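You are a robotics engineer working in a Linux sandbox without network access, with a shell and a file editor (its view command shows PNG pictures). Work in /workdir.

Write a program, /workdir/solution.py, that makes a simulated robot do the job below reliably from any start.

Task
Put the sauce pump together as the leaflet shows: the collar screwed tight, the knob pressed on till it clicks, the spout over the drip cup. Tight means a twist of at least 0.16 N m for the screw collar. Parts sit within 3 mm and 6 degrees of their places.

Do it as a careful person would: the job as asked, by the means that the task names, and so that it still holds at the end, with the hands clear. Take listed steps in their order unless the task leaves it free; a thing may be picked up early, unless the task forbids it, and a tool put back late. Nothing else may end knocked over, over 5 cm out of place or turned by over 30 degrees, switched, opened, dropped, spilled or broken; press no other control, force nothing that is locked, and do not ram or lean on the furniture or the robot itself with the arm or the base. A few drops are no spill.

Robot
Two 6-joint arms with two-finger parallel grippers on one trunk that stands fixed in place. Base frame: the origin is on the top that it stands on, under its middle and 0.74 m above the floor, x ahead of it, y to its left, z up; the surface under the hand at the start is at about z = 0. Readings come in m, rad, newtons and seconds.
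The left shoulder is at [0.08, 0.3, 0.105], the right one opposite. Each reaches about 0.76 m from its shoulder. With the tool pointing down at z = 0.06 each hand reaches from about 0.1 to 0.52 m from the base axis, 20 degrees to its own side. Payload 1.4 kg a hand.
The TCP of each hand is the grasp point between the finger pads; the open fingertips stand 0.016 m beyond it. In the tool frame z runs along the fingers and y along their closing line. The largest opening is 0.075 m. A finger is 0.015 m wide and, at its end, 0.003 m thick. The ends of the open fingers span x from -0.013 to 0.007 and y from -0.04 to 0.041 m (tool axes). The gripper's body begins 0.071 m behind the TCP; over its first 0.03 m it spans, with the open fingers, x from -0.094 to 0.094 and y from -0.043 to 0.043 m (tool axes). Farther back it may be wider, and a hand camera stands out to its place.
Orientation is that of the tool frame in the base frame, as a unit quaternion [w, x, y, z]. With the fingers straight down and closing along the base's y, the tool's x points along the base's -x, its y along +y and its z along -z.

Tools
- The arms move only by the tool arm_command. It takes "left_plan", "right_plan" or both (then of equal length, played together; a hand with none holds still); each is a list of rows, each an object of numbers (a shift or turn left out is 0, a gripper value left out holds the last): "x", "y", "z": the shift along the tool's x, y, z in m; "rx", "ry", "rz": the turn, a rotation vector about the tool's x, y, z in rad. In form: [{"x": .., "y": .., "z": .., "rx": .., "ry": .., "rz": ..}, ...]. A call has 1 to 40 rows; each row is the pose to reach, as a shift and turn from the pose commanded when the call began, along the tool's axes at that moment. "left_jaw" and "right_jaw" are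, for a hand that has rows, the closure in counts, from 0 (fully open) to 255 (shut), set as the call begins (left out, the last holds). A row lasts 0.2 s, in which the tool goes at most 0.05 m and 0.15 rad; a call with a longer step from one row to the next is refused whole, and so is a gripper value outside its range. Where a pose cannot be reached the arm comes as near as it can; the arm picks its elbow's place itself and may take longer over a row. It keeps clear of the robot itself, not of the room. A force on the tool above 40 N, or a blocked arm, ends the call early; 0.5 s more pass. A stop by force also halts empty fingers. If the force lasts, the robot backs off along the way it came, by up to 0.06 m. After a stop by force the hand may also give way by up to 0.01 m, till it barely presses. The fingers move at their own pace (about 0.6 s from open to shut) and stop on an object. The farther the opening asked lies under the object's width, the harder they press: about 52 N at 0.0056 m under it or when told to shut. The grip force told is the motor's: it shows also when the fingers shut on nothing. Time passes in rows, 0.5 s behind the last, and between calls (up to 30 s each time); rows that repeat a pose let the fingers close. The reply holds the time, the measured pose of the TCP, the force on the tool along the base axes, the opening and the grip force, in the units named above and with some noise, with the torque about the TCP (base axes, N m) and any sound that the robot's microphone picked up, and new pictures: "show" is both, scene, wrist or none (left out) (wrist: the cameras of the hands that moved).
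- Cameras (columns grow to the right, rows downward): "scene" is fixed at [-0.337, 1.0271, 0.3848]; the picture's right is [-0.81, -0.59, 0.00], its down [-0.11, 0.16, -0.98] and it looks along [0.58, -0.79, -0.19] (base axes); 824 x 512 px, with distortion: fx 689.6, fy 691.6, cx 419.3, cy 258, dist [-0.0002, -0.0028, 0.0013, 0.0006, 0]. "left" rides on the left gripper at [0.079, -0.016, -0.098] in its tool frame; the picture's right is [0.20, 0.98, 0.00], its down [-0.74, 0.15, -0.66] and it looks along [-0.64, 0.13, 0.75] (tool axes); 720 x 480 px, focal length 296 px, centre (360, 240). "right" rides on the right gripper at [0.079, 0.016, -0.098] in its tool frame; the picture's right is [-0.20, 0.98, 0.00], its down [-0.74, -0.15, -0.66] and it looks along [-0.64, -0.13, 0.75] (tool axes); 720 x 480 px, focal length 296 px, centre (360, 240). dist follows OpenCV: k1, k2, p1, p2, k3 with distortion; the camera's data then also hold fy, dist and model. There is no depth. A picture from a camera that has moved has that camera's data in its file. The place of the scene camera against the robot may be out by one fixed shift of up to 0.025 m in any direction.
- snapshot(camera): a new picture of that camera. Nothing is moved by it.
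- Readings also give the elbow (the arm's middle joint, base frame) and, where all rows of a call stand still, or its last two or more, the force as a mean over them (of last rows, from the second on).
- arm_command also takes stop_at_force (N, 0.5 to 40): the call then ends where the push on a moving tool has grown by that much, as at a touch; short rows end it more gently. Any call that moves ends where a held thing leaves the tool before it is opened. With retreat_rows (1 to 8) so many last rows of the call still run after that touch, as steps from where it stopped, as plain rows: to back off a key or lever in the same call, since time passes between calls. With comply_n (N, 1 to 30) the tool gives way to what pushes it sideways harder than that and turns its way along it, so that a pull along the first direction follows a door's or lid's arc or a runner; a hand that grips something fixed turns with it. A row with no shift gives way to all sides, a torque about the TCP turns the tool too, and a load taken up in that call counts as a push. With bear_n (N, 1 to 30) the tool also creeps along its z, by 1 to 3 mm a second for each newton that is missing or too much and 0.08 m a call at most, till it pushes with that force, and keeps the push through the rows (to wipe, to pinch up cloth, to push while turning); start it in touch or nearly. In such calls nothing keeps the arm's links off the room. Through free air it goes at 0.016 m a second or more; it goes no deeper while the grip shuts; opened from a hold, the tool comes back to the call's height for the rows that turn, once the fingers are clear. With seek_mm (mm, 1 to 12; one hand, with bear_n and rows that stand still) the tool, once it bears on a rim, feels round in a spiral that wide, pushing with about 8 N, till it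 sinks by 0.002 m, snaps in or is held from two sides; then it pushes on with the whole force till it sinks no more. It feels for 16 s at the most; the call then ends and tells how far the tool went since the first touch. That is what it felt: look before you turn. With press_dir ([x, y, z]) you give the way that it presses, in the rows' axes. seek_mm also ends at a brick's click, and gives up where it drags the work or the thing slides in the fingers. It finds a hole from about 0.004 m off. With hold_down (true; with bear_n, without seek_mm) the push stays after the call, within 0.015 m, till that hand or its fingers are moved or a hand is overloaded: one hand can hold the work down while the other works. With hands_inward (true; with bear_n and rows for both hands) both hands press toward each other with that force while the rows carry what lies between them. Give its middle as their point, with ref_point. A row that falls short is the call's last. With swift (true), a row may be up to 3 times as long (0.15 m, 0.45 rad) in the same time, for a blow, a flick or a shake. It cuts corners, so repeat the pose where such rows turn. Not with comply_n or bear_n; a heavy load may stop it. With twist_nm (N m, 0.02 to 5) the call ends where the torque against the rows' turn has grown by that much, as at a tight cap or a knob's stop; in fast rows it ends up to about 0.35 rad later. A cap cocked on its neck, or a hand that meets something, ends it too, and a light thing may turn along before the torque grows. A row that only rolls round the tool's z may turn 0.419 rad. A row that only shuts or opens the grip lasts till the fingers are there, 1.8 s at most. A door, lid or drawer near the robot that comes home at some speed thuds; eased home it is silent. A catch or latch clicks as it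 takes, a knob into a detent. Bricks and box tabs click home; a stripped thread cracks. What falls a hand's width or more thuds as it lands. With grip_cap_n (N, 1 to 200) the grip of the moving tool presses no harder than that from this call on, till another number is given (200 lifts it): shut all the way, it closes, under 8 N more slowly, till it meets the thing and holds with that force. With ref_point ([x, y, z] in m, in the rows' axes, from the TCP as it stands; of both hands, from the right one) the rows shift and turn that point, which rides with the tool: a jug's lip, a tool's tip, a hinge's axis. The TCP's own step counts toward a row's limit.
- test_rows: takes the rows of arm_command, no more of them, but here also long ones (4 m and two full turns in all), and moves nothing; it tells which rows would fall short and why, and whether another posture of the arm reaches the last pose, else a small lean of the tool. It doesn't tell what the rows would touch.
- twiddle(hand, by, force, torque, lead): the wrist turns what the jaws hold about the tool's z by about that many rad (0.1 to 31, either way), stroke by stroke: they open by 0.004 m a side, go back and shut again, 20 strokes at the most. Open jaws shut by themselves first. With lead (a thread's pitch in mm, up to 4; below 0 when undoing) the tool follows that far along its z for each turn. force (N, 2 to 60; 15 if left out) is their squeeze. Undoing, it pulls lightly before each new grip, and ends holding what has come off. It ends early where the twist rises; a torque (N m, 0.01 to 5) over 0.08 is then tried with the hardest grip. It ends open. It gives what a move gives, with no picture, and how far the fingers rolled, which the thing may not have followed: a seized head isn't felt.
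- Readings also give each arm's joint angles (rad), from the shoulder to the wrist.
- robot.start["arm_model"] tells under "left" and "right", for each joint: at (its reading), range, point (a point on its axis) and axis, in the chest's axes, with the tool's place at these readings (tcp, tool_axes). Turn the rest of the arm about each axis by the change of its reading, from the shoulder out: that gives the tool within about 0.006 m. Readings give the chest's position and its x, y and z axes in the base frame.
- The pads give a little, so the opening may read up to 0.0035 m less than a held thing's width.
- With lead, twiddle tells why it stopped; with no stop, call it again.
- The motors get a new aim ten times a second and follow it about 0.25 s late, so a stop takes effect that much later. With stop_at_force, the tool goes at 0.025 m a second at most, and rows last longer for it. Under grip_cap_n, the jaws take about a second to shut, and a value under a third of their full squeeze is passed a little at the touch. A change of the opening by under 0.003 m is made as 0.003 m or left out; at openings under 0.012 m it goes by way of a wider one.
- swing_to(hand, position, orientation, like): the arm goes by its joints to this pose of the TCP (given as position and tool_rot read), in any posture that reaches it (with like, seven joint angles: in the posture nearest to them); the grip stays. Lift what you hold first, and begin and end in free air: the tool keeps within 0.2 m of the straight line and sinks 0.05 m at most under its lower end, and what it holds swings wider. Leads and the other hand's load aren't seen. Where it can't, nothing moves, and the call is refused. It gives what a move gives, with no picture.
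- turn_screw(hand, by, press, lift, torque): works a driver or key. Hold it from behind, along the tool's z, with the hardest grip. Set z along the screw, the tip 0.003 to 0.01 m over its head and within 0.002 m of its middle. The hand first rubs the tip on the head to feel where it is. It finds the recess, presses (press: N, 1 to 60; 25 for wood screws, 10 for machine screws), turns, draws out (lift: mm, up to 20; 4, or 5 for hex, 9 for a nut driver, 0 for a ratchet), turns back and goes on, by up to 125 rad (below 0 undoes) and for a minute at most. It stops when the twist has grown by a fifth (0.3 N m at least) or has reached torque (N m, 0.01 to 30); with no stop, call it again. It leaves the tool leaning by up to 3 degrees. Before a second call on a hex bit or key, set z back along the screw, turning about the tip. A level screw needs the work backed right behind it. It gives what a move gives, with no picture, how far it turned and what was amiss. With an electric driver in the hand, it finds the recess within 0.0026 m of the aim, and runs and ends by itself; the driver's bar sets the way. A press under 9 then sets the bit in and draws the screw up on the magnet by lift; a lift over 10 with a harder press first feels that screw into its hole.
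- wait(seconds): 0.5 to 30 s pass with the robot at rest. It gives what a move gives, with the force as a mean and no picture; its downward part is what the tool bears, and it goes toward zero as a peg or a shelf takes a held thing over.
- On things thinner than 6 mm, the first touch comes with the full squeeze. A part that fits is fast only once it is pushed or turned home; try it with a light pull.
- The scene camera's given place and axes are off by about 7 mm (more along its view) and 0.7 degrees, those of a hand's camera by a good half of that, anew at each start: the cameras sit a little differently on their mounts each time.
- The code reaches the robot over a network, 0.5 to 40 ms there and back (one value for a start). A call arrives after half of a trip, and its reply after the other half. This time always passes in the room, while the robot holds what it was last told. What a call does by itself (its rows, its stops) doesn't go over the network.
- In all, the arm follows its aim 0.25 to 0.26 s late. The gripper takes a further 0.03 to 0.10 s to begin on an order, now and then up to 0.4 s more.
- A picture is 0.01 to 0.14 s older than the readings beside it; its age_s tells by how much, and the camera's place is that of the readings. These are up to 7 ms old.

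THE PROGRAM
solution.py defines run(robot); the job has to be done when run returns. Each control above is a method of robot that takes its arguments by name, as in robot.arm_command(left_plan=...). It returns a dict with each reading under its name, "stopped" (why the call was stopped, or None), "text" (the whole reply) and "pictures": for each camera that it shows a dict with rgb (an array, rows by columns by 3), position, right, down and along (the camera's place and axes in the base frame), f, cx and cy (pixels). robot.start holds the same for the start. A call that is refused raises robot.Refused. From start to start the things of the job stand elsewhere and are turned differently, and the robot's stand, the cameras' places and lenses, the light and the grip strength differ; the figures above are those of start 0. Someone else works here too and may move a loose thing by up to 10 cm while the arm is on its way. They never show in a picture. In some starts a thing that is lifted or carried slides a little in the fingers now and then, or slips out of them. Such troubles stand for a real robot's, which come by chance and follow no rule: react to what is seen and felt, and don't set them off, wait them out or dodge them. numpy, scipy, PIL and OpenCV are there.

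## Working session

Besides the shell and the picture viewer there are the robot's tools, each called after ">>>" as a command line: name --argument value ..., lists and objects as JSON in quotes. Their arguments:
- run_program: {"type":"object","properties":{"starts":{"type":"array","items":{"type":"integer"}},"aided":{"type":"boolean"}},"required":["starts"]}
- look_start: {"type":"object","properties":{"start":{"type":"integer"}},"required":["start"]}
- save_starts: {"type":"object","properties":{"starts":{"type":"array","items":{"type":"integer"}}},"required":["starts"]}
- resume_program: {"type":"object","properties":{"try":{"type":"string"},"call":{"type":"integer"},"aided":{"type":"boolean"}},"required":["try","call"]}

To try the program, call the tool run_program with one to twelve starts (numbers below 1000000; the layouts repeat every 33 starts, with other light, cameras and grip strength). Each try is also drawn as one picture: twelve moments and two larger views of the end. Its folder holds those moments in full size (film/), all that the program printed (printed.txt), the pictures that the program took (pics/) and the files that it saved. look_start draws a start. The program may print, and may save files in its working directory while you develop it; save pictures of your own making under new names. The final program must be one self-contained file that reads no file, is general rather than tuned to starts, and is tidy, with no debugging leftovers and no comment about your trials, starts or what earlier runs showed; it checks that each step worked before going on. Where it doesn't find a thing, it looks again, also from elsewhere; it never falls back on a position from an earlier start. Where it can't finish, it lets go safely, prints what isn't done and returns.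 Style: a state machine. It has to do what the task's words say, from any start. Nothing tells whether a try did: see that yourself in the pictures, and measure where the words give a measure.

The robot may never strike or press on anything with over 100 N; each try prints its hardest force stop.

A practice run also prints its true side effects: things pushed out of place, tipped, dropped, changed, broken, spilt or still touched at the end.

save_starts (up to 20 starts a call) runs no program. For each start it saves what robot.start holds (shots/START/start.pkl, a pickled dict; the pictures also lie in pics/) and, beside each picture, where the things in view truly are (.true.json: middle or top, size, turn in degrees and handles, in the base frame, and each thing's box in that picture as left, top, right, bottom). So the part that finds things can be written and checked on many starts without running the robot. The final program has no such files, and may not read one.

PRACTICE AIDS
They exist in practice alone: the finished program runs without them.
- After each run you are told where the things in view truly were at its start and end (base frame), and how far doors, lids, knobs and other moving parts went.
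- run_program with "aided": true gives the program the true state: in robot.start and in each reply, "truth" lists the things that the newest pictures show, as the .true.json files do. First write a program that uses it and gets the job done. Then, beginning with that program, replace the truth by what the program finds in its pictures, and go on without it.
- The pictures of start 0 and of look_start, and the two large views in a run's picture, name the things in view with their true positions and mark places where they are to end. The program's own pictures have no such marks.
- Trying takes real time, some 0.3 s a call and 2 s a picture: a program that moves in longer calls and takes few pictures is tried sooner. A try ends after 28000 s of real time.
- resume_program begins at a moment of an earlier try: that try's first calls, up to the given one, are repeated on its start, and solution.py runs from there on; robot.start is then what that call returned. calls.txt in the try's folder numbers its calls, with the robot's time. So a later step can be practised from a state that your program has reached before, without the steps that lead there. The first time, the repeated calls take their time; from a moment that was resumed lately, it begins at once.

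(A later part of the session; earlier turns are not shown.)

```bash
cd /workdir/dev; cat src/k_job.py
```

```text
# ---------------------------------------------------------------------------
# The job: a state machine. Each state is a method that returns the next one.
# ---------------------------------------------------------------------------

SURVEYS = [
    [(0, 0.25, 0.27, 28, 0), (-25, 0.25, 0.27, 28, 0), (-50, 0.25, 0.27, 28, 0), (-74, 0.24, 0.27, 28, 0),
     (-80, 0.3, 0.23, 22, -105), (-72, 0.22, 0.225, 18, -80), (-50, 0.22, 0.225, 18, -55),
     (-45, 0.28, 0.23, 22, 70), (-35, 0.33, 0.25, 30, 35, 12), (-28, 0.22, 0.225, 18, -85),
     (0, 0.22, 0.225, 18, -110), (-3, 0.28, 0.23, 22, -78), (-3, 0.22, 0.225, 18, -45)],
    [(18, 0.22, 0.225, 18, -80), (40, 0.22, 0.225, 18, -80), (65, 0.22, 0.225, 18, -80), (70, 0.23, 0.27, 28, 0),
     (45, 0.23, 0.27, 28, 0), (20, 0.25, 0.27, 28, 0), (-12, 0.3, 0.25, 28, -25), (-38, 0.3, 0.25, 28, -30),
     (-62, 0.3, 0.25, 28, -25), (-85, 0.27, 0.25, 28, -50), (-65, 0.28, 0.225, 20, 50), (-20, 0.25, 0.225, 20, 95),
     (5, 0.26, 0.225, 20, 60)],
]
FEELERS = [(0, 0, 0), (0, 0, 0), (1, 0, 0), (-1, 0, 0), (0, 1, 2), (0, -1, -2), (2, 0, -2), (-2, 0, 2)]
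STEEPEST = {"collar": 25 * DEG, "knob": 33 * DEG}
ON_THE_RIM = [pose(np.array([x, y, 5]) * MM) for x, y in ((0, 6), (0, -6), (4, 0), (-4, 0))]
TIGHT = 0.26
MOST_TURNS = 4.5
TRIES = 14


class Job:
    def __init__(self, robot):
        self.hands = Hands(robot)
        self.belief, self.driver, self.room = self.hands.belief, self.hands.driver, self.hands.room
        self.bodies, self.planner = self.belief.bodies, Planner(self.belief, self.room)
        self.steps, self.faults, self.surveys, self.pictures = list(STEPS), [], 0, []
        self.plan = self.goal = self.free_force = None
        self.start_step()

    step = property(lambda self: self.steps[0])
    part = property(lambda self: self.bodies[self.step.name])
    arm = property(lambda self: self.plan.arm)

    def start_step(self):
        self.tries, self.misfits, self.fastenings, self.failed_plans = 0, 0, 0, []
        self.placed, self.twists, self.turned = False, [0.1], 0.0

    def run(self):
        rescues = {self.approach: self.back_away, self.grasp: self.back_away, self.lift: self.take_up,
                   self.carry: self.take_up, self.insert: self.take_up, self.take_up: self.take_up,
                   self.screw: self.release, self.regrip: self.release, self.press: self.release,
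                   self.release: self.release, self.check: self.back_away, self.back_away: self.back_away,
                   self.inspect: self.finish, self.give_up: self.finish, self.finish: None}
        state = self.begin
        while state is not None:
            print(f"{self.driver.reply['clock']:.0f} #{self.driver.robot.n} {state.__name__}")  # dbg
            try:
                state = state()
            except (Trouble, np.linalg.LinAlgError) as trouble:
                print(f"Trouble in '{state.__name__}'" + (f" with the {self.step.name}" if self.steps else ""), trouble, sep=": ")
                if str(trouble) == IN_THE_WAY and self.plan is not None:
                    with contextlib.suppress(Trouble):
                        self.hands.make_way(self.arm, self.arm.world())
                state = rescues.get(state, self.survey)
                self.tries += 3 if state == self.survey else 1
                if self.tries >= TRIES and state not in (None, self.finish):
                    state = self.give_up

    # Finding things

    def begin(self):
        for arm in self.belief.arms.values():
            self.hands.rise(arm)
        return self.survey

    def survey(self):
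        """Look over the table, and find in the pictures what is not yet found."""
        for arm in self.belief.arms.values():
            for bearing, *entry in SURVEYS[self.surveys % len(SURVEYS)] if self.belief.held(arm) is None else ():
                q = ring_posture(arm, bearing + self.surveys // len(SURVEYS) * 7 % 22, *entry)
                if self.hands.clear(arm, q[None], arm.opening, 0.015)[0]:
                    with contextlib.suppress(NoWay):
                        self.hands.travel(arm, q)
                        self.hands.look(arm)
                        self.pictures.append(self.hands.picture)
        if not self.surveys:
            self.belief.calibrate(self.pictures)
        self.surveys, self.pictures = self.surveys + 1, self.pictures[-40:]
        for body in self.hands.missing():
            self.belief.forget(body)
        search, base = Search(self.belief, self.pictures), self.bodies["base"]
        for body in self.bodies.values():
            if body.pose is None:
                search.find(body, *((base.world()[:2, 3], 0.55) if base.known() else (np.zeros(2), 1.0)))
        self.room.open_up()
        print("  missing", [body.name for body in self.bodies.values() if not body.known()])  # dbg
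        return self.survey if self.surveys == 1 and len(self.belief.known()) < len(self.bodies) else self.resume

    def find_again(self):
        """Look for a thing that seems to have left its place, first round that place."""
        body, self.pictures, seen = self.hands.missing()[0], [], []
        place, trusted = middle_of(body) * [1, 1, 0], body.doubts() < 2
        before = [body.world()] * (body.name == "base")
        body.doubted.append(body.ends())
        for fits in self.hands.look_round(place + 0.02 * EZ, 0.12, 6, body):
            self.pictures.append(self.hands.picture)
            seen.append(fits[body].good or sum(fit.good for each, fit in fits.items() if each.root() is body) > 1)
            if trusted and seen == [True, True]:
                return self.resume
        body.pose = None
        search = Search(self.belief, self.pictures)
        for body.fallen in (True,) if body.fallen else (False, True):
            if search.find(body, place[:2], 0.2 if body.fallen else 0.16, before):
                print("  found", body.name, (middle_of(body) - place) / MM, middle_of(body) / MM, body.world()[:3, 2])  # dbg
                self.room.open_up()
                return self.resume
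        return self.survey

    def resume(self):
        if self.hands.missing():
            return self.find_again
        if not (self.part.known() and self.bodies["base"].known()):
            self.part.fallen = self.bodies["base"].known()
            raise Trouble("it is not found" if self.bodies["base"].known() else "the base is not found")
        return self.carry if isinstance(self.part.carrier, Arm) else self.choose

    # Taking a part

    def choose(self):
        """Pick the hand and the grip for the next part."""
        plans = self.planner.fastenings(self.step) if self.placed else self.planner.plans(self.step, self.failed_plans)
        self.pictures, self.misfits, self.hands.wariness = [], 0, WARINESS
        if not plans:
            self.part.misses = 2
            raise Trouble("no hand can bring it in")
        plans.sort(key=lambda plan: plan.price(self.failed_plans))
        self.plan = next((plan for plan in plans if not self.failed_plans
                          or not self.driver.forbids(plan.arm, self.part.world() @ plan.twin @ plan.grip)), plans[0])
        print(f"  {self.step.name} {self.arm.side} cost {self.plan.cost:.1f} tilt {np.arccos(-self.grip()[2, 2]) / DEG:.0f} relay {self.plan.relay is not None}")  # dbg
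        return self.approach

    def grip(self):
        return self.part.world() @ self.plan.twin @ self.plan.grip

    def standoff(self):
        return self.grip() @ pose(-STANDOFF * EZ)

    def lifted(self, tool):
        return shifted(tool, (self.step.rest if self.placed else self.planner.rise(self.step, self.part.world())) * EZ)

    def approach(self):
        """Look at the part from close by, then bring the open fingers before it."""
        arm, part, planned = self.arm, self.part, self.grip()
        self.hands.make_way(arm, self.standoff())
        top = moved(part.world(), np.concatenate(part.shape.hulls))[:, 2].max()
        self.hands.come_near(arm, self.standoff(), self.grip()[:3, 2], self.plan.opening, part, top + 0.035)
        self.hands.watch(arm, part)
        if np.linalg.norm(step_between(planned, self.grip())[3:]) > 9 * DEG:
            raise Trouble("it is turned otherwise than it seemed")
        self.hands.align(arm, self.standoff, self.grip()[:3, 2], part, 1.3 * MM)
        if not self.driver.allows(arm, arm.joints_for(np.array([self.grip(), self.lifted(self.grip())]))):
            raise Trouble("the robot would not take it in this way")
        return self.grasp

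    def grasp(self):
        """Bring the fingers round the part and shut them."""
        arm, part = self.arm, self.part
        self.hands.slide(arm, self.grip(), speed=0.05)
        for _ in range(3):
            self.hands.look(arm)
            miss = step_between(arm.world(), self.grip())
            print("   at grip", miss[:3] / MM, miss[3:] / DEG, self.hands.last)  # dbg
            if np.abs(miss[:3]).max() < 1.5 * MM:
                break
            self.hands.slide(arm, self.grip())
        self.driver.stay(arm, 3, opening=0.0, grip_cap_n=self.step.squeeze)
        print(f"   opening {arm.opening / MM:.1f} of {self.plan.width / MM:.1f}", self.driver.reply[f"{arm.side}_grasp_force"])  # dbg
        if not -5 * MM < arm.opening - self.plan.width < 2.5 * MM:
            part.misses = 2
            raise Trouble("the fingers did not shut on it")
        self.belief.hand_over(part, arm)
        self.belief.centre(part, (self.plan.twin @ self.plan.grip)[:3, 3])
        if self.placed:
            self.goal = Goal(self.bodies[self.step.carrier], self.step.seat, self.plan.twin)
            return self.fastening()
        self.goal = None
        return self.lift

    def lift(self):
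        self.hands.slide(self.arm, self.lifted(self.arm.world()), speed=0.05)
        self.hands.watch(self.arm, self.part)
        print("   held", step_between(inverse(self.plan.twin @ self.plan.grip), self.part.pose) / np.repeat([MM, DEG], 3), self.hands.last)  # dbg
        return self.carry

    # Putting it in

    def tool_for(self, height):
        return self.goal.place(height) @ inverse(self.part.pose)

    def hover(self):
        return self.tool_for(self.goal.gates[0] + HOVER)

    def height(self):
        return self.goal.height(self.part)

    def carry(self):
        """Bring the part over its seat or, if that does not work from this grip, over a place to put it down."""
        arm, part = self.arm, self.part
        for put_down in (False, True):
            if put_down or self.misfits == 2:
                self.plan.relay = self.planner.spot(self.step, self.plan)
            goals = self.planner.goals(self.step, self.plan)
            for self.goal in (goals[2 * self.misfits:] + goals)[:4]:
                with contextlib.suppress(NoWay):
                    self.hands.make_way(arm, self.hover())
                    self.hands.come_near(arm, self.hover(), -EZ, None, self.goal.carrier or part)
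                    self.hands.watch(arm, self.goal.carrier or part)
                    return self.insert
        self.goal = None
        raise Trouble("no way to its place")

    def lower(self, height, speed, straight=False):
        """Move the part to some height. Tells how hard it then bears on something."""
        arm = self.arm
        tool = shifted(arm.world(), (height - self.height()) * EZ) if straight else self.tool_for(height)
        try:
            self.hands.slide(arm, tool, NO_WRENCH, speed, stop_at_force=15)
        except Stopped as stop:
            print("   ", stop)  # dbg
            return np.inf
        place, home = self.part.world(), self.goal.place(self.height())
        print(f"   to {height / MM:.1f}: {self.height() / MM:.1f}", (place - home)[:2, 3] / MM, turn_vector(place[:3, :3] @ home[:3, :3].T) / DEG, f"{self.driver.force(arm)[2] - self.free_force:.1f} N")  # dbg
        return np.inf if np.linalg.norm((place - home)[:2, 3]) > 4.5 * MM else self.driver.force(arm)[2] - self.free_force

    def sink(self, height, speed):
        """Lower the part in short steps until it is under some height or is borne. Tells whether it is far enough."""
        lowest, stalls = self.goal.floor - (15 * MM if self.goal.bears else MM), 0
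        while self.height() > height and stalls < 2:
            before = self.height()
            force = self.lower(max(before - 4 * MM, lowest), speed, straight=True)
            stalls = 2 if force > 11 else (stalls + 1 + (force > 4.5)) * (before - self.height() < 1.2 * MM)
        depth = self.goal.gates[-1] - self.goal.floor
        if 2 * MM < depth < 5 * MM and height < self.goal.gates[-1]:
            aside = np.linalg.norm((self.part.world() - self.goal.place(self.height()))[:2, 3])
            return self.height() < self.goal.gates[-1] - 1.6 * MM and aside < (4.5 if self.step.gates[0] > 0.02 else 3) * MM
        return self.height() < max(height, self.goal.floor + np.clip(depth / 2.5, 2.8 * MM, 6 * MM))

    def descend(self):
        """Bring the part slowly through each narrow opening under it. Tells whether it has come all the way."""
        arm, goal = self.arm, self.goal
        for gate in goal.gates[goal.gates < self.height()]:
            if gate == goal.gates[0]:
                self.hands.align(arm, self.hover, -EZ, self.part, 0.6 * MM)
                self.free_force = self.driver.force(arm)[2]
            elif self.lower(gate + 6 * MM, 0.015) > 11:
                return False
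            else:
                self.hands.look(arm)
                self.lower(gate + 4 * MM, 0.008)
            self.lower(max(gate + 1.5 * MM, goal.floor), 0.005, straight=True)
            if not self.sink(max(gate - 2 * MM, goal.floor + MM), 0.003):
                return False
            self.hands.look(arm)
            print(f"   seen {self.height() / MM:.1f}", self.hands.last)  # dbg
            if gate == goal.gates[0] and gate > goal.floor + 14 * MM and not self.sink(gate - 8 * MM, 0.006):
                return False
        if self.height() > goal.floor + 8 * MM and self.lower(goal.floor + 4 * MM, 0.012) > 11:
            return False
        return self.sink(goal.floor + (-12 * MM if goal.bears else MM), 0.005)

    def insert(self):
        """Lower the part until it is borne or may be let go. Where it bears too early, try a little aside."""
        arm, goal, self.driver.heard = self.arm, self.goal, ""
        sight = about(EZ, np.arctan2(*(self.part.world() - arm.camera_at(arm.joints()))[1::-1, 3]))
        for along, across, askew in FEELERS:
            goal.aside, goal.askew = sight @ [along, across, 0] * 0.9 * MM, askew * DEG
            if self.descend() or goal.carrier is None:
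                self.placed = self.plan.relay is None and self.step.rest > 0
                upright_enough = self.placed and arm.world()[2, 2] < -np.cos(STEEPEST[self.step.name])
                return self.fastening() if upright_enough else self.release
            self.lower(goal.gates[goal.gates > self.height() - 8 * MM].min(initial=goal.gates[0]) + 9 * MM, 0.02, True)
            self.jolted()
            self.hands.wariness = min(self.hands.wariness + 0.08, 0.86) if self.hands.wariness >= WARINESS else self.hands.wariness
        self.misfits += 1
        raise Trouble("it does not go in")

    def fastening(self):
        return self.screw if self.step.name == "collar" else self.press

    def bear(self, tool, force, speed):
        """Go to a tool pose at whatever height the part allows, and push the part down with some force."""
        arm = self.arm
        self.hands.slide(arm, shifted(tool, (arm.world() - tool)[2, 3] * EZ), push(-force * EZ, self.part.world()[:3, 3]), speed)

    def screw(self):
        """One stroke clockwise, in short turns after each of which the twist is read."""
        arm, part = self.arm, self.part
        end, other_end = self.planner.sweep(arm, part, self.plan.opening)
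        start, axis, angle, wound = arm.world(), part.world(), 0.0, 0.0
        while not self.part.fast and angle > end:
            idle = min(np.percentile(self.twists, 30), 0.2)
            short = min(3 * DEG if self.twists[-1] > idle + 0.07 else 10 * DEG, angle - end)
            angle, self.turned = angle - short, self.turned + short
            self.bear(spun(start, axis, angle), 5, 0.08)
            self.twists.append(self.driver.twist(arm))
            wound += short * (self.twists[-1] > idle + 0.15)
            self.part.fast = min(self.twists[-2:]) > idle + TIGHT or self.twists[-1] > idle + 1.4 * TIGHT or wound > 45 * DEG
        self.bear(arm.world(), 0, 0.05)
        self.hands.look(arm)
        print(f"   {self.turned / DEG:.0f} deg, z {self.height() / MM:.1f}", np.array(self.twists[-int(-angle / (7 * DEG)) - 4:]), self.hands.last)  # dbg
        if self.part.fast and self.height() > 3.5 * MM:
            self.part.fast = False
            for angle in np.arange(angle, other_end, 20 * DEG):
                self.bear(spun(start, axis, angle), 3, 0.08)
            raise Trouble("it has jammed on its thread")
        idling = self.turned > 2 * 2 * np.pi and self.height() > self.step.rest - 1.5 * MM
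        if idling or self.turned > MOST_TURNS * 2 * np.pi:
            self.turned = 0.0
            raise Trouble("its thread does not take")
        return self.release if self.part.fast else self.regrip

    def regrip(self):
        """Let go of the collar and turn the hand back round it."""
        arm, part = self.arm, self.part
        self.let_go(upright(0, 0, self.height(), yaw_of(inverse(self.goal.home()) @ part.world())), 1.0)
        back = self.planner.sweep(arm, part, arm.opening)[1]
        self.driver.follow(arm, arm.joints_for(spun(arm.world(), part.world(), np.linspace(0, back, 12)[1:])), 0.8)
        self.plan.twin = upright(0, 0, 0, back) @ self.plan.twin
        return self.grasp

    def press(self):
        """Push the knob down ever harder until it clicks, then ease off."""
        arm, start, force = self.arm, self.arm.world(), 2
        while not self.clicked() and force < 34:
            before = self.height()
            self.bear(start, force, 0.02)
            place, home = self.part.world(), self.goal.place(self.height())  # dbg
            print(f"   press {force} z {self.height() / MM:.1f}", (place - home)[:2, 3] / MM, turn_vector(place[:3, :3] @ home[:3, :3].T) / DEG, self.driver.force(arm), self.driver.heard)  # dbg
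            force += 2 * (before - self.height() < 0.6 * MM)
        for force in np.arange(force - 4, 0, -4):
            self.bear(start, force, 0.02)
        self.hands.slide(arm, shifted(start, -self.step.rest * self.clicked() * EZ), NO_WRENCH, 0.015)
        return self.release

    def clicked(self):
        return any(sound in self.driver.heard for sound in ("snap", "click"))

    def jolted(self):
        """What is put together has been touched, and may have moved."""
        self.belief.loosen(self.bodies["base"], spread([0.7, 0.7, 0.02], [0.02, 0.02, 0.4]))
        for step in STEPS[:len(STEPS) - len(self.steps)]:
            self.belief.jolted(self.bodies[step.name], step.seat, step.play)

    def let_go(self, over_seat, vagueness=0.0):
        """Open the fingers; the part is then taken to be on its seat, or so far over it."""
        self.hands.slide(self.arm, self.arm.world(), NO_WRENCH)
        self.hands.open(self.arm, self.plan.width, self.plan.opening)
        self.jolted()
        self.belief.put(self.part, self.goal.carrier, self.goal.seat @ over_seat,
                        self.step.play + spread([0, 0, vagueness], 0))

    def release(self):
        self.part.fast = self.part.fast or (self.placed and self.part.name == "knob" and self.clicked())
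        if self.part.carrier is self.arm:
            loose = self.placed and not self.part.fast
            self.let_go(pose(self.height() * loose * EZ), 1.0 * loose)
        self.hands.back_out(self.arm)
        return self.check

    # Checking

    def off_seat(self, body, seat):
        """Whether a part is farther from its seat than its play explains."""
        miss = np.abs(step_between(seat, body.pose))
        return (miss > np.r_[[3.5 * MM] * 3, [6 * DEG] * 2, 6 * DEG if body.kind.period else np.inf]).any()

    def seen_on_seat(self):
        """Whether the part shows on its seat; the ball and the spring show only down the barrel."""
        part = self.part
        seen = self.hands.look(self.arm, part)[part].good
        if part.name == "lid":
            self.belief.prefer(self.hands.picture, part, ON_THE_RIM)
        print("   seated", step_between(self.goal.seat, part.pose) / np.repeat([MM, DEG], 3), self.hands.last, self.driver.heard)  # dbg
        if part.name in ("ball", "spring") and not seen:
            shares = self.hands.colours_in(self.bodies["barrel"])
            print("   peek", shares and {k: round(float(v), 2) for k, v in shares.items()}, self.hands.last)  # dbg
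            return shares is None or (shares["red"] > 0.05 if part.name == "ball" else shares["grey"] + shares["pale"] > 0.01)
        return seen or self.part.fast or any(fits[part].quality > 0.15 and fits[part].count > 30
                                        for fits in self.hands.look_round(middle_of(part), 0.03, 4, part))

    def check(self):
        """See that the part is where it was to go."""
        part, goal = self.part, self.goal
        if self.plan.relay is not None:
            self.hands.watch(self.arm, part)
            self.tries += 1
            return self.choose if self.tries < TRIES else self.give_up
        if not self.seen_on_seat():
            self.lose()
            raise Trouble("it is not on its seat")
        loose = self.placed and not self.part.fast
        if not self.part.fast and self.off_seat(part, shifted(goal.seat, loose * np.clip(self.height(), 0, self.step.rest) * EZ)):
            self.placed = False
            raise Trouble("it does not sit right")
        self.fastenings += loose
        if not loose or self.fastenings > 2:
            print(f"The {part.name} is on, but it does not get fast." if loose else f"The {part.name} is in place.")
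            self.faults += [part.name] * loose
            self.steps.pop(0)
            self.start_step()
        if self.steps and self.step.name == STOP: return None  # dbg
        return self.resume if self.steps else self.inspect

    def inspect(self):
        """A last look at the whole pump."""
        bodies = [self.bodies[step.name] for step in STEPS]
        for body in bodies:
            body.misses = 0
        for _ in self.hands.look_round(middle_of(self.bodies["lid"]), 0.08, 3):
            print("   ", self.hands.last)  # dbg
        for step, body in zip(STEPS, bodies):
            print("   ", body.name, step_between(step.seat, body.pose) / np.repeat([MM, DEG], 3))  # dbg
            if not body.fast and (body.misses >= 3 or self.off_seat(body, step.seat)):
                print(f"The {body.name} no longer sits right.")
                self.faults.append(body.name)
        return self.finish

    # Getting out of trouble

    def lose(self):
        """The part has fallen, and may lie on its side."""
        self.belief.hand_over(self.part, None)
        self.part.misses, self.part.fallen, self.placed = 2, True, False

    def back_away(self):
        """Take the empty hand away from the part, which is then tried in another way."""
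        if self.arm.opening < self.plan.opening - 4 * MM:
            self.hands.open(self.arm, self.plan.width, self.plan.opening)
        self.hands.back_out(self.arm)
        self.failed_plans.append(self.plan)
        return self.resume

    def take_up(self):
        """Lift the part clear and see how it lies in the fingers; if it has left them, look for it."""
        arm = self.arm
        self.driver.stay(arm, 2)
        if arm.opening < EMPTY:
            self.lose()
            return self.back_away
        over_goal = self.goal is not None and np.linalg.norm((self.part.world() - self.goal.place(0))[:2, 3]) < 0.03
        self.hands.shift(arm, (0.03 + (max(self.goal.gates[0] - self.height(), 0) if over_goal else 0)) * EZ)
        if over_goal:
            self.jolted()
        self.driver.pin(arm)
        self.hands.examine(arm)
        return self.resume

    def give_up(self):
        """Put down what a hand holds, on whatever is under it."""
        if self.steps and isinstance(self.part.carrier, Arm):
            with contextlib.suppress(Trouble):
                down = moved(self.part.world(), np.concatenate(self.part.shape.hulls))[:, 2].min()
                self.hands.shift(self.arm, -down * EZ, 0.02, wrench=NO_WRENCH, stop_at_force=10)
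            self.hands.open(self.arm, self.plan.width, self.plan.opening)
            self.belief.hand_over(self.part, None)
            self.hands.back_out(self.arm)
        return self.finish

    def finish(self):
        """Say how far the job has got, and take the hands away."""
        undone = self.faults + [step.name for step in self.steps]
        print("Not done: " + ", ".join(undone) if undone else "The pump is put together.")
        for arm in self.belief.arms.values():
            self.hands.park(arm)
        return None


def run(robot):
    Job(robot).run()
```

```bash
cd /workdir/dev; cat src/i_planner.py
```

```text
# ---------------------------------------------------------------------------
# Planner: which hand takes a part, and how, so that it can also put it in.
# ---------------------------------------------------------------------------

HOVER = 6 * MM
STANDOFF = 45 * MM
ROD_TIP = 85 * MM * EZ
ROUND = (0,)
ACROSS = (90, 270)
SLANTS = (-90, -75, -60, -45, 45, 60, 75, 90)
ALL_ROUND = np.arange(-180, 180, 7.5)
SIDEWAYS = np.r_[-105:-25:7.5, 30:110:7.5]
RARE = 2.0
SPARES = (22 * MM, 11 * MM)
PAD_FACE = np.array([(x, 0, z) for z in range(-26, 17, 3) for x in np.arange(9, min(z - 22, -9), -3)]) * MM


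def holds(points, azimuths, width, depths=(0, 4, 7, 10), tilts=np.arange(-45, 61, 7.5), leans=(0,), cost=0.0):
    """Ways to hold a part: the tool's pose on it, the width between the pads, and a cost.

    The pads meet the part at a point that lies some depth beyond the TCP. Rare ways are for fallen parts.
    """
    found = []
    for point, azimuth, depth, tilt, lean in itertools.product(points, azimuths, depths, tilts, leans):
        rotation = about(EY, lean * DEG) @ tool_rotation(azimuth * DEG, tilt * DEG)
        price = cost + 0.6 * (depth / 10) ** 2
        found.append((pose((np.array(point) - depth * rotation[:, 2]) * MM, rotation), width * MM, price))
    return found


class Step:
    """One step of the leaflet. Lengths are in millimetres; heights count from the part's seat.

    seat: where the part ends on its carrier. gates: the heights at which it meets a narrow opening.
    drops: the heights at which the hand may let go. rest: the height at which it first bears.
    over_rod: it is threaded over the plunger's rod, whose tip is the first gate.
    play: the spread of its seated pose, sideways and up (mm), in tilt and in yaw (degrees).
    """

    def __init__(self, name, carrier, seat, gates, drops, squeeze, ways, rest=0.0, over_rod=False,
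                 play=(0.7, 0.4, 0.4, 1.2)):
        self.name, self.carrier, self.over_rod, self.squeeze = name, carrier, over_rod, squeeze
        self.seat, self.rest = pose(np.array(seat) * MM), rest * MM
        self.play = spread(np.take(play, [0, 0, 1]), np.take(play, [2, 2, 3]))
        self.gates, self.drops = np.array(gates) * MM, np.array(drops) * MM
        shape = KINDS[name].shape
        ways = [(grip, width, cost) for grip, width, cost in ways if all(
            shape.distance(moved(grip, PAD_FACE + side * (width / 2 + 1.2 * MM) * EY)).min() > 0.4 * MM for side in (-1, 1))]
        self.grips, self.widths, self.costs = (np.array(column) for column in zip(*ways))
        period = KINDS[name].period or 15 * DEG
        self.twins = pose(rotation=about(EZ, np.arange(round(2 * np.pi / period)) * period))
        if name in ("spring", "ring"):
            self.twins = np.r_[self.twins, self.twins @ pose(2 * shape.middle, about(EX, np.pi))]

    def uprightness(self, place):
        return (place @ self.twins)[:, 2, 2].max()


STEPS = [
    Step("cup", "base", (0, -66.7, 12.8), [5.4], (0, 1.5), 30,
         holds([(0, 0, 15)], (90,), 58, (8, 10, 12)) + holds([(0, 0, 15)], (0,), 49.6, (8, 11), cost=0.3)
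         + holds([(0, -12, 15), (0, 12, 15)], (90,), 58, (8, 11), cost=0.8)
         + holds([(0, y, z) for y in (-14, 0, 14) for z in (5, 14)], (90,), 58, (7, 12), ALL_ROUND, cost=RARE)),
    Step("jar", "base", (0, 30, 12.8), [24.2], (0,), 30,
         holds([(0, 0, 80)], (90,), 58, (0,))
         + holds([(0, y, z) for y in (-20, 0, 20) for z in (65, 88)], (90,), 58, (0,), cost=0.5)),
    Step("lid", "jar", (0, 0, 92), [8], (0, 2, 3.5, 5), 40, holds([(0, 0, 11)], ACROSS, 58, (10, 11.5, 13))),
    Step("barrel", "lid", (0, 22, -72), [86, 10], (0, 3, 5, 6.5), 50,
         holds([(0, 0, 89)], range(0, 90, 15), 48, (10, 11.5, 13))
         + holds([(0, 0, 40), (0, 0, 62)], range(0, 90, 15), 31.2, (5, 11), SIDEWAYS, cost=RARE)),
    Step("ball", "barrel", (0, 0, 3), [101], (101, 103), 20, holds([(0, 0, 8)], ROUND, 15.6, (9.5, 11, 12.5))),
    Step("spring", "barrel", (0, 0, 5), [99], (56, 62, 68, 74, 81), 15,
         holds([(0, 0, 50), (0, 0, 40)], ROUND, 22.6, (0, 6, 10))
         + holds([(0, 0, 50), (0, 0, 31)], ROUND, 22.6, (3, 7), SLANTS, cost=0.3)
         + holds([(0, 0, 55), (0, 0, 43)], ROUND, 22.6, (7, 11), SIDEWAYS, cost=RARE)),
    Step("plunger", "barrel", (0, 0, 67.4), [36.6], (3, 8, 14, 24), 40,
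         holds([(0, 0, 70), (0, 0, 60), (0, 0, 50)], ROUND, 10, (0,))
         + holds([(0, 0, 62), (0, 0, 45)], ROUND, 10, (10, 12.5), SLANTS, cost=1)
         + holds([(0, 0, z) for z in (25, 35, 48, 60, 72)], ROUND, 10, (11, 13), SIDEWAYS, cost=RARE),
         play=(0.4, 1.5, 2, 0.1)),
    Step("collar", "barrel", (0, 0, 93.7), [58.7, 46], (0,), 50,
         holds([(0, 0, 11)], ROUND, 42, (8, 9.5, 11))
         + holds([(0, 0, 5), (0, 0, 11)], ROUND, 42, (6, 12), ALL_ROUND, cost=RARE),
         rest=8.8, over_rod=True, play=(0.3, 0.4, 0.3, 1.2)),
    Step("ring", "collar", (0, 0, 18.2), [40.5], (0, 10, 20), 20,
         holds([(0, 0, 7.5)], ROUND, 25.8, (10, 11.5, 13))
         + holds([(0, 0, 7)], ROUND, 25.8, (7, 12), SIDEWAYS, cost=RARE), over_rod=True),
    Step("knob", "plunger", (0, 0, 73.1), [11.9], (0,), 50,
         holds([(0, 0, 18.5)], ROUND, 39.6) + holds([(0, 0, 18)], ROUND, 39.6, (6, 12), ALL_ROUND, cost=RARE)
         + holds([(0, 0, 4.5)], ROUND, 23.8, (10, 12.5), ALL_ROUND, cost=RARE),
         rest=2, over_rod=True, play=(0.4, 3, 1, 0.1)),
    Step("spout", "lid", (0, -34, -72), [86, 10], (0,), 50,
         holds([(0, 0, 108)], range(0, 360, 15), 12, (0, 5), np.arange(0, 76, 7.5))
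         + holds([(0, 0, 108)], (0, 180), 12, (8, 11), SLANTS, cost=1)
         + holds([(0, -16, 132), (0, -34, 132)], ACROSS, 12, (0,), np.arange(-45, 46, 15), range(-45, 46, 15), 0.5)
         + holds([(0, 0, 35), (0, 0, 60), (0, 0, 106)], (0, 180), 12, (8, 12), SIDEWAYS, cost=RARE)
         + holds([(0, -36, 132)], ACROSS, 12, (11, 13), np.arange(-45, 46, 15), (-105, -90, -75, 75, 90, 105), RARE)),
]


def spun(tool, place, angles):
    """A tool pose turned about the vertical through a place."""
    axis = pose(place[:3, 3])
    return axis @ pose(rotation=about(EZ, angles)) @ inverse(axis) @ tool


class Plan:
    """One carry: the hand, its grip on the part, the part's twin pose that it takes hold of, and the open width."""

    def __init__(self, cost, arm, grip, width, opening, twin, relay):
        self.cost, self.arm, self.grip, self.twin, self.relay = cost, arm, grip, twin, relay
        self.width, self.opening = width, opening

    def price(self, failed):
        """The cost, and more for each like plan that has failed."""
        turns = [step_between(self.twin @ self.grip, other.twin @ other.grip)[3:] for other in failed if other.arm is self.arm]
        return self.cost + sum(0.5 + (np.linalg.norm(turned) < 20 * DEG) for turned in turns)


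class Grips:
    """Some grips of one hand, with their costs so far and the openings of the fingers round the part."""

    def __init__(self, arm, poses, widths, spare, costs):
        self.arm, self.poses, self.widths, self.spare, self.costs = arm, poses, widths, spare, costs

    def opening(self, width):
        return min(width + self.spare, WIDEST)

    def dearer(self, prices, count=None):
        """The cheapest of these grips after some prices are added."""
        costs = self.costs + prices
        some = np.argsort(costs)[:np.isfinite(costs).sum()][:count]
        return Grips(self.arm, self.poses[some], self.widths[some], self.spare, costs[some])

    def plans(self, step, prices, count=80, relay=None):
        """The cheapest plans at some prices for each grip and twin."""
        prices = prices + self.costs[:, None]
        return [Plan(prices[k, j], self.arm, self.poses[k], self.widths[k], self.opening(self.widths[k]),
                     step.twins[j], relay)
                for k, j in zip(*np.unravel_index(np.argsort(prices, axis=None)[:count], prices.shape))
                if np.isfinite(prices[k, j])]

    def over_table(self, places):
        """Whether the hand stays over the table, for each grip and each place of the part."""
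        balls = Room.hand_balls(self.arm, self.widths.min(initial=WIDEST))
        heights = np.einsum("pi,gij->gpj", places[:, 2], self.poses)
        return (heights[..., :3] @ balls[:, :3].T + heights[..., 3:] - balls[:, 3]).min(2) > 0


class Goal:
    """Where a carried part is to go. Heights count from its seat there, as in a step."""

    def __init__(self, carrier, seat, twin, gates=(0.0,), drop=0.0, rest=0.0, rod=None):
        self.carrier, self.seat, self.twin, self.rod = carrier, seat, twin, rod
        self.gates, self.floor, self.bears = np.array(gates), max(drop, rest), drop <= rest
        self.aside, self.askew = np.zeros(3), 0.0
        if rod:
            self.gates += self.tip()[2] - self.home()[2, 3] - gates[0]

    def tip(self):
        return moved(self.rod.world(), ROD_TIP[None])[0]

    def home(self):
        return self.seat if self.carrier is None else self.carrier.world() @ self.seat

    def height(self, part):
        return (part.world() @ inverse(self.twin))[2, 3] - self.home()[2, 3]

    def place(self, height):
        """The part's pose at some height; near the tip of a leaning rod, it is over that tip."""
        home = self.home()
        rotation = about(EZ, self.askew) @ (about(EZ, yaw_of(home)) if self.rod else home[:3, :3])
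        place = pose(home[:3, 3] + height * EZ, rotation) @ self.twin
        if self.rod:
            share = np.clip(1 + (height - self.gates[-1] + 6 * MM) / 0.02, 0, 1)
            place[:2, 3] += share * (self.tip() - place[:3, 3])[:2]
        return shifted(place, self.aside)


class Planner:
    def __init__(self, belief, room):
        self.belief, self.room, self.bodies = belief, room, belief.bodies

    def seat(self, step):
        return self.bodies[step.carrier].world() @ step.seat

    def assembly(self):
        return [body for body in self.belief.known() if body.name == "base" or body.rests_on(self.bodies["base"])]

    def rise(self, step, place):
        """How far a part must go straight up from a place to come free."""
        holder, over_seat = self.bodies["holder"], place[:3, 3] - self.seat(step)[:3, 3]
        if np.linalg.norm(over_seat[:2]) < 0.012:
            return max(step.gates[0] + HOVER - over_seat[2], 0.01)
        x, y, _ = (inverse(holder.world()) @ place)[:3, 3] if holder.known() else (1, 1, 1)
        return (62 if step.name == "spout" else 30 if abs(x) < 0.11 and abs(y) < 0.04 else 18) * MM

    def hidden(self, body, place, eyes):
        """For each eye, the share of a part at some place that other things hide."""
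        points = np.tile(moved(place, body.kind.core), (len(eyes), 1))
        material = np.zeros(len(points))
        for other in self.belief.known():
            back = inverse(other.world())
            if other is not body and other.shape.distance(moved(back, points[:1]))[0] < 0.12:
                material += other.shape.material(moved(back, points), moved(back, eyes).repeat(len(body.kind.core), 0))
        return (material > MM).reshape(len(eyes), -1).mean(1)

    def prices(self, grips, body, places, rise, near, exact=True):
        """What it costs to hold a part with each grip at each place, to come and go, and to lift it."""
        arm, table = grips.arm, np.full((len(grips.poses), len(places)), np.inf)
        i, j = np.nonzero(grips.over_table(places))
        tools, widths = places[j] @ grips.poses[i], grips.widths[i]
        q = arm.joints_for(np.array([tools, shifted(tools, rise / 2 * EZ), shifted(tools, rise * EZ),
                                     tools @ pose(-STANDOFF / 2 * EZ), tools @ pose(-STANDOFF * EZ)]))
        room, tilt = arm.ease(q).min(0), np.arccos(np.clip(-tools[:, 2, 2], -1, 1))
        prices = np.where(room > 0.025, 3 * np.clip(1 - room / 0.15, 0, 1) ** 2, np.inf) + (tilt / (50 * DEG)) ** 2
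        prices += np.nan_to_num(0.1 * q[0, :, 5] ** 2 + 0.5 * (q[0, :, 4] - np.pi / 2) ** 2
                                + 1.5 * np.clip(1.2 - q[0, :, 2], 0, 1))
        prices += 2.5 * np.clip(tools[:, 2, :3] @ arm.mount[:3, 2] + 0.1, 0, 1)
        for width in np.unique(widths) if exact else ():
            wide = grips.opening(width)
            for stage, opening in ((0, wide), (0, width), (1, width), (2, width), (3, wide), (4, wide)):
                some = np.flatnonzero(np.isfinite(prices) & (widths == width))
                if len(some):
                    close, far = self.room.clearances(arm, q[stage, some], opening, None, near, [body], alone=True)
                    prices[some] += (np.interp(close / MM, (0, 1, 4), (2, 0.11, 0), left=np.inf)
                                     + np.interp(far / MM, (1, 4.5, 10, 20), (4, 0.48, 0.2, 0), left=np.inf))
        table[i, j] = prices
        return table

    def fitting(self, arm, step, spare):
        """The grips in which the hand does not meet the part amiss."""
        body, grips = self.bodies[step.name], Grips(arm, step.grips, step.widths, spare, step.costs)
        fine = (step.costs < RARE) | body.fallen
        for width in np.unique(step.widths):
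            wide = grips.opening(width)
            for opening, back in ((width + 3 * MM, 0), (wide, STANDOFF / 3), (wide, STANDOFF / 1.5)):
                balls, some = self.room.hand_balls(arm, opening), np.flatnonzero(fine & (step.widths == width))
                if len(some):
                    centres = moved(step.grips[some], balls[:, :3] - back * EZ)
                    fine[some] = self.room.gap(centres, balls[:, 3], body.shape, np.eye(4)) > 0.7 * MM
        return grips.dearer(np.where(fine, 0, np.inf))

    def resting(self, step, grips, place, exact=True, rise=None):
        """The prices of holding a part that rests at a place, for each grip and twin."""
        body, places = self.bodies[step.name], place @ step.twins
        near = [each for each in self.belief.known() if each.name == "holder"]
        near += self.assembly() if body.fallen or body.rests_on(self.bodies["base"]) else []
        prices = self.prices(grips, body, places, rise or self.rise(step, place), near, exact)
        i, j = np.nonzero(np.isfinite(prices))
        for back in (0, STANDOFF) if exact and len(i) else ():
            cameras = places[j] @ grips.poses[i] @ shifted(grips.arm.mount, -back * EZ)
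            prices[i, j] += 1.5 * self.hidden(body, place, cameras[:, :3, 3])
        return prices

    def seating(self, step, grips):
        """The prices of putting a part in, for each grip, twin and drop."""
        places, near = self.seat(step) @ step.twins, self.assembly()
        return np.stack([self.prices(grips, self.bodies[step.name], shifted(places, drop * EZ),
                                     step.gates[0] + HOVER + 8 * MM - drop, near) + 30 * (drop - step.drops[0])
                         for drop in step.drops], axis=2)

    def spots(self, step, rest):
        """Places to put a part down at some rest: free spots or, for the upright spout, its socket."""
        body, holder = self.bodies[step.name], self.bodies["holder"]
        yaws = np.arange(0, (body.kind.period or 1e-3) if abs(rest[2, 2]) > 0.99 else 2 * np.pi, 30 * DEG)
        if body.name == "spout" and rest is STANDING:
            return [holder.world() @ upright(*SOCKET, yaw) for yaw in yaws if holder.known()]
        spots = np.array(list(itertools.product(np.arange(0.11, 0.46, 0.03), np.arange(-0.42, 0.43, 0.03), [0.005])))
        things = [(each.shape, each.world()) for each in self.belief.known() if each is not body]
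        gaps = np.min([self.room.gap(spots[:, None], np.zeros(1), *thing) for thing in things + [(TRUNK, np.eye(4))]], axis=0)
        radius = np.linalg.norm(moved(rest, np.concatenate(body.shape.hulls))[:, :2], axis=1).max()
        places = [upright(x, y, 0, yaw) @ rest for x, y, _ in spots[gaps > radius + 0.025] for yaw in yaws]
        return [places[k] for k in np.random.default_rng(0).permutation(len(places))[:200]]

    def via(self, step, place, hands, exact=True):
        """The least cost of some hands' grips when the part is at a place."""
        return min((grips.costs + self.resting(step, grips, place, exact).min(1)).min(initial=np.inf) for grips in hands)

    def relays(self, step, ends):
        """Places to put a part down that suit a hand of each of some sets: the last set's cost, the place, the first set."""
        for rest in self.bodies[step.name].rests():
            able = [[grips.dearer(np.where(grips.over_table(rest @ step.twins).any(1), 0, np.inf), 30) for grips in hands]
                    for hands in ends(rest)]
            able, found = [[grips for grips in hands if len(grips.poses)] for hands in able], 0
            places = self.spots(step, rest) if all(able) else []
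            roughs = [sum(self.via(step, place, hands, False) for hands in able) for place in places]
            for k in np.argsort(roughs)[:min(60, np.isfinite(roughs).sum())]:
                costs = [self.via(step, places[k], hands) if found < 8 else np.inf for hands in able]
                if np.isfinite(costs).all():
                    found += 1
                    yield costs[-1], places[k], able[0]

    def detours(self, step, takes, hands, puts):
        """Plans that put a part down where it can be taken to its seat, or else where it can be set more upright."""
        body, plans = self.bodies[step.name], []

        def ends(rest):
            if step.uprightness(rest) < step.uprightness(body.world()) - 0.3:
                return [[]]
            prices = [put.copy() for put in puts]
            for other in body.rests():
                for price, grips in zip(prices, hands if step.uprightness(other) > step.uprightness(rest) + 0.3 else ()):
                    able = grips.over_table(other @ step.twins).any(1)
                    price[able] = np.minimum(price[able], 12 - 4 * step.uprightness(other))
            return takes, [grips.dearer(price) for grips, price in zip(hands, prices)]

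        for cost, place, able in self.relays(step, ends):
            for grips in able:
                best = grips.dearer(self.resting(step, grips, place).min(1) + cost + 2.5, 1)
                here = self.resting(step, best, body.world())
                plans += best.plans(step, here - here.min(initial=np.inf), 1, place)
        return plans

    def plans(self, step, failed=()):
        """The ways to bring a part on: straight to its seat, or else by way of a relay."""
        for spare in SPARES:
            hands = [self.fitting(arm, step, spare) for arm in self.belief.arms.values()]
            takes = [self.resting(step, grips, self.bodies[step.name].world()) for grips in hands]
            puts = [self.seating(step, grips).min((1, 2)) for grips in hands]
            plans = [plan for grips, take, put in zip(hands, takes, puts) for plan in grips.plans(step, take + put[:, None])]
            if min([plan.price(failed) for plan in plans], default=np.inf) > 4:
                plans += self.detours(step, [grips.dearer(take.min(1)) for grips, take in zip(hands, takes)], hands, puts)
            if plans:
                return plans
        return []

    def fastenings(self, step):
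        """The ways to take hold of a part that is on its seat but not yet fast: the more upright, the better."""
        hands = [self.fitting(arm, step, SPARES[0]) for arm in self.belief.arms.values()]
        return [plan for grips in hands for plan in grips.plans(
            step, self.resting(step, grips, self.seat(step), rise=step.rest + HOVER) + 20 * (1 + grips.poses[:, 2, 2:3]))]

    def sweep(self, arm, body, opening):
        """How far the hand can turn about a seated part's axis: clockwise (below zero) and back."""
        angles = np.arange(-240, 241, 5) * DEG
        q = arm.joints_for(spun(arm.world(), body.world(), angles))
        fine = arm.ease(q) > min(0.06, arm.ease(arm.joints()) - 0.01)
        fine[fine] = self.room.clearances(arm, q[fine], opening, near=self.assembly())[1] > 8 * MM
        return (angles[~fine & (angles < 0)].max(initial=angles[0]) + 5 * DEG,
                angles[~fine & (angles > 0)].min(initial=angles[-1]) - 5 * DEG)

    @staticmethod
    def holding(plan, grip):
        return Grips(plan.arm, grip[None], np.array([plan.width]), plan.opening - plan.width, np.zeros(1))

    def spot(self, step, plan):
        """Where the part in a hand can be put down, as upright as may be."""
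        grips = self.holding(plan, inverse(self.bodies[step.name].pose))
        found = [(cost - 4 * step.uprightness(place), place) for cost, place, _ in self.relays(step, lambda rest: [[grips]])]
        return min(found, key=lambda each: each[0])[1] if found else None

    def goals(self, step, plan):
        """Where the part in a hand may go from there, the best first."""
        rod, found = self.bodies["plunger"] if step.over_rod else None, []
        for extra, grip in ((0, inverse(self.bodies[step.name].pose)), (20, plan.twin @ plan.grip)):
            if plan.relay is None:
                prices = self.seating(step, self.holding(plan, grip))[0]
                found += [(prices[k, j] + extra, Goal(self.bodies[step.carrier], step.seat, step.twins[k], step.gates,
                                                      step.drops[j], step.rest, rod))
                          for k, j in zip(*np.nonzero(np.isfinite(prices)))]
            else:
                prices = self.resting(step, self.holding(plan, grip), plan.relay)[0]
                holder = self.bodies["holder"] if step.name == "spout" and plan.relay[2, 2] > 0.9 else None
                seat = plan.relay if holder is None else inverse(holder.world()) @ plan.relay
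                found += [(prices[k] + extra, Goal(holder, seat, step.twins[k], [0.05 if holder else 0.0]))
                          for k in np.flatnonzero(np.isfinite(prices))]
        return [goal for _, goal in sorted(found, key=lambda each: each[0])]
```

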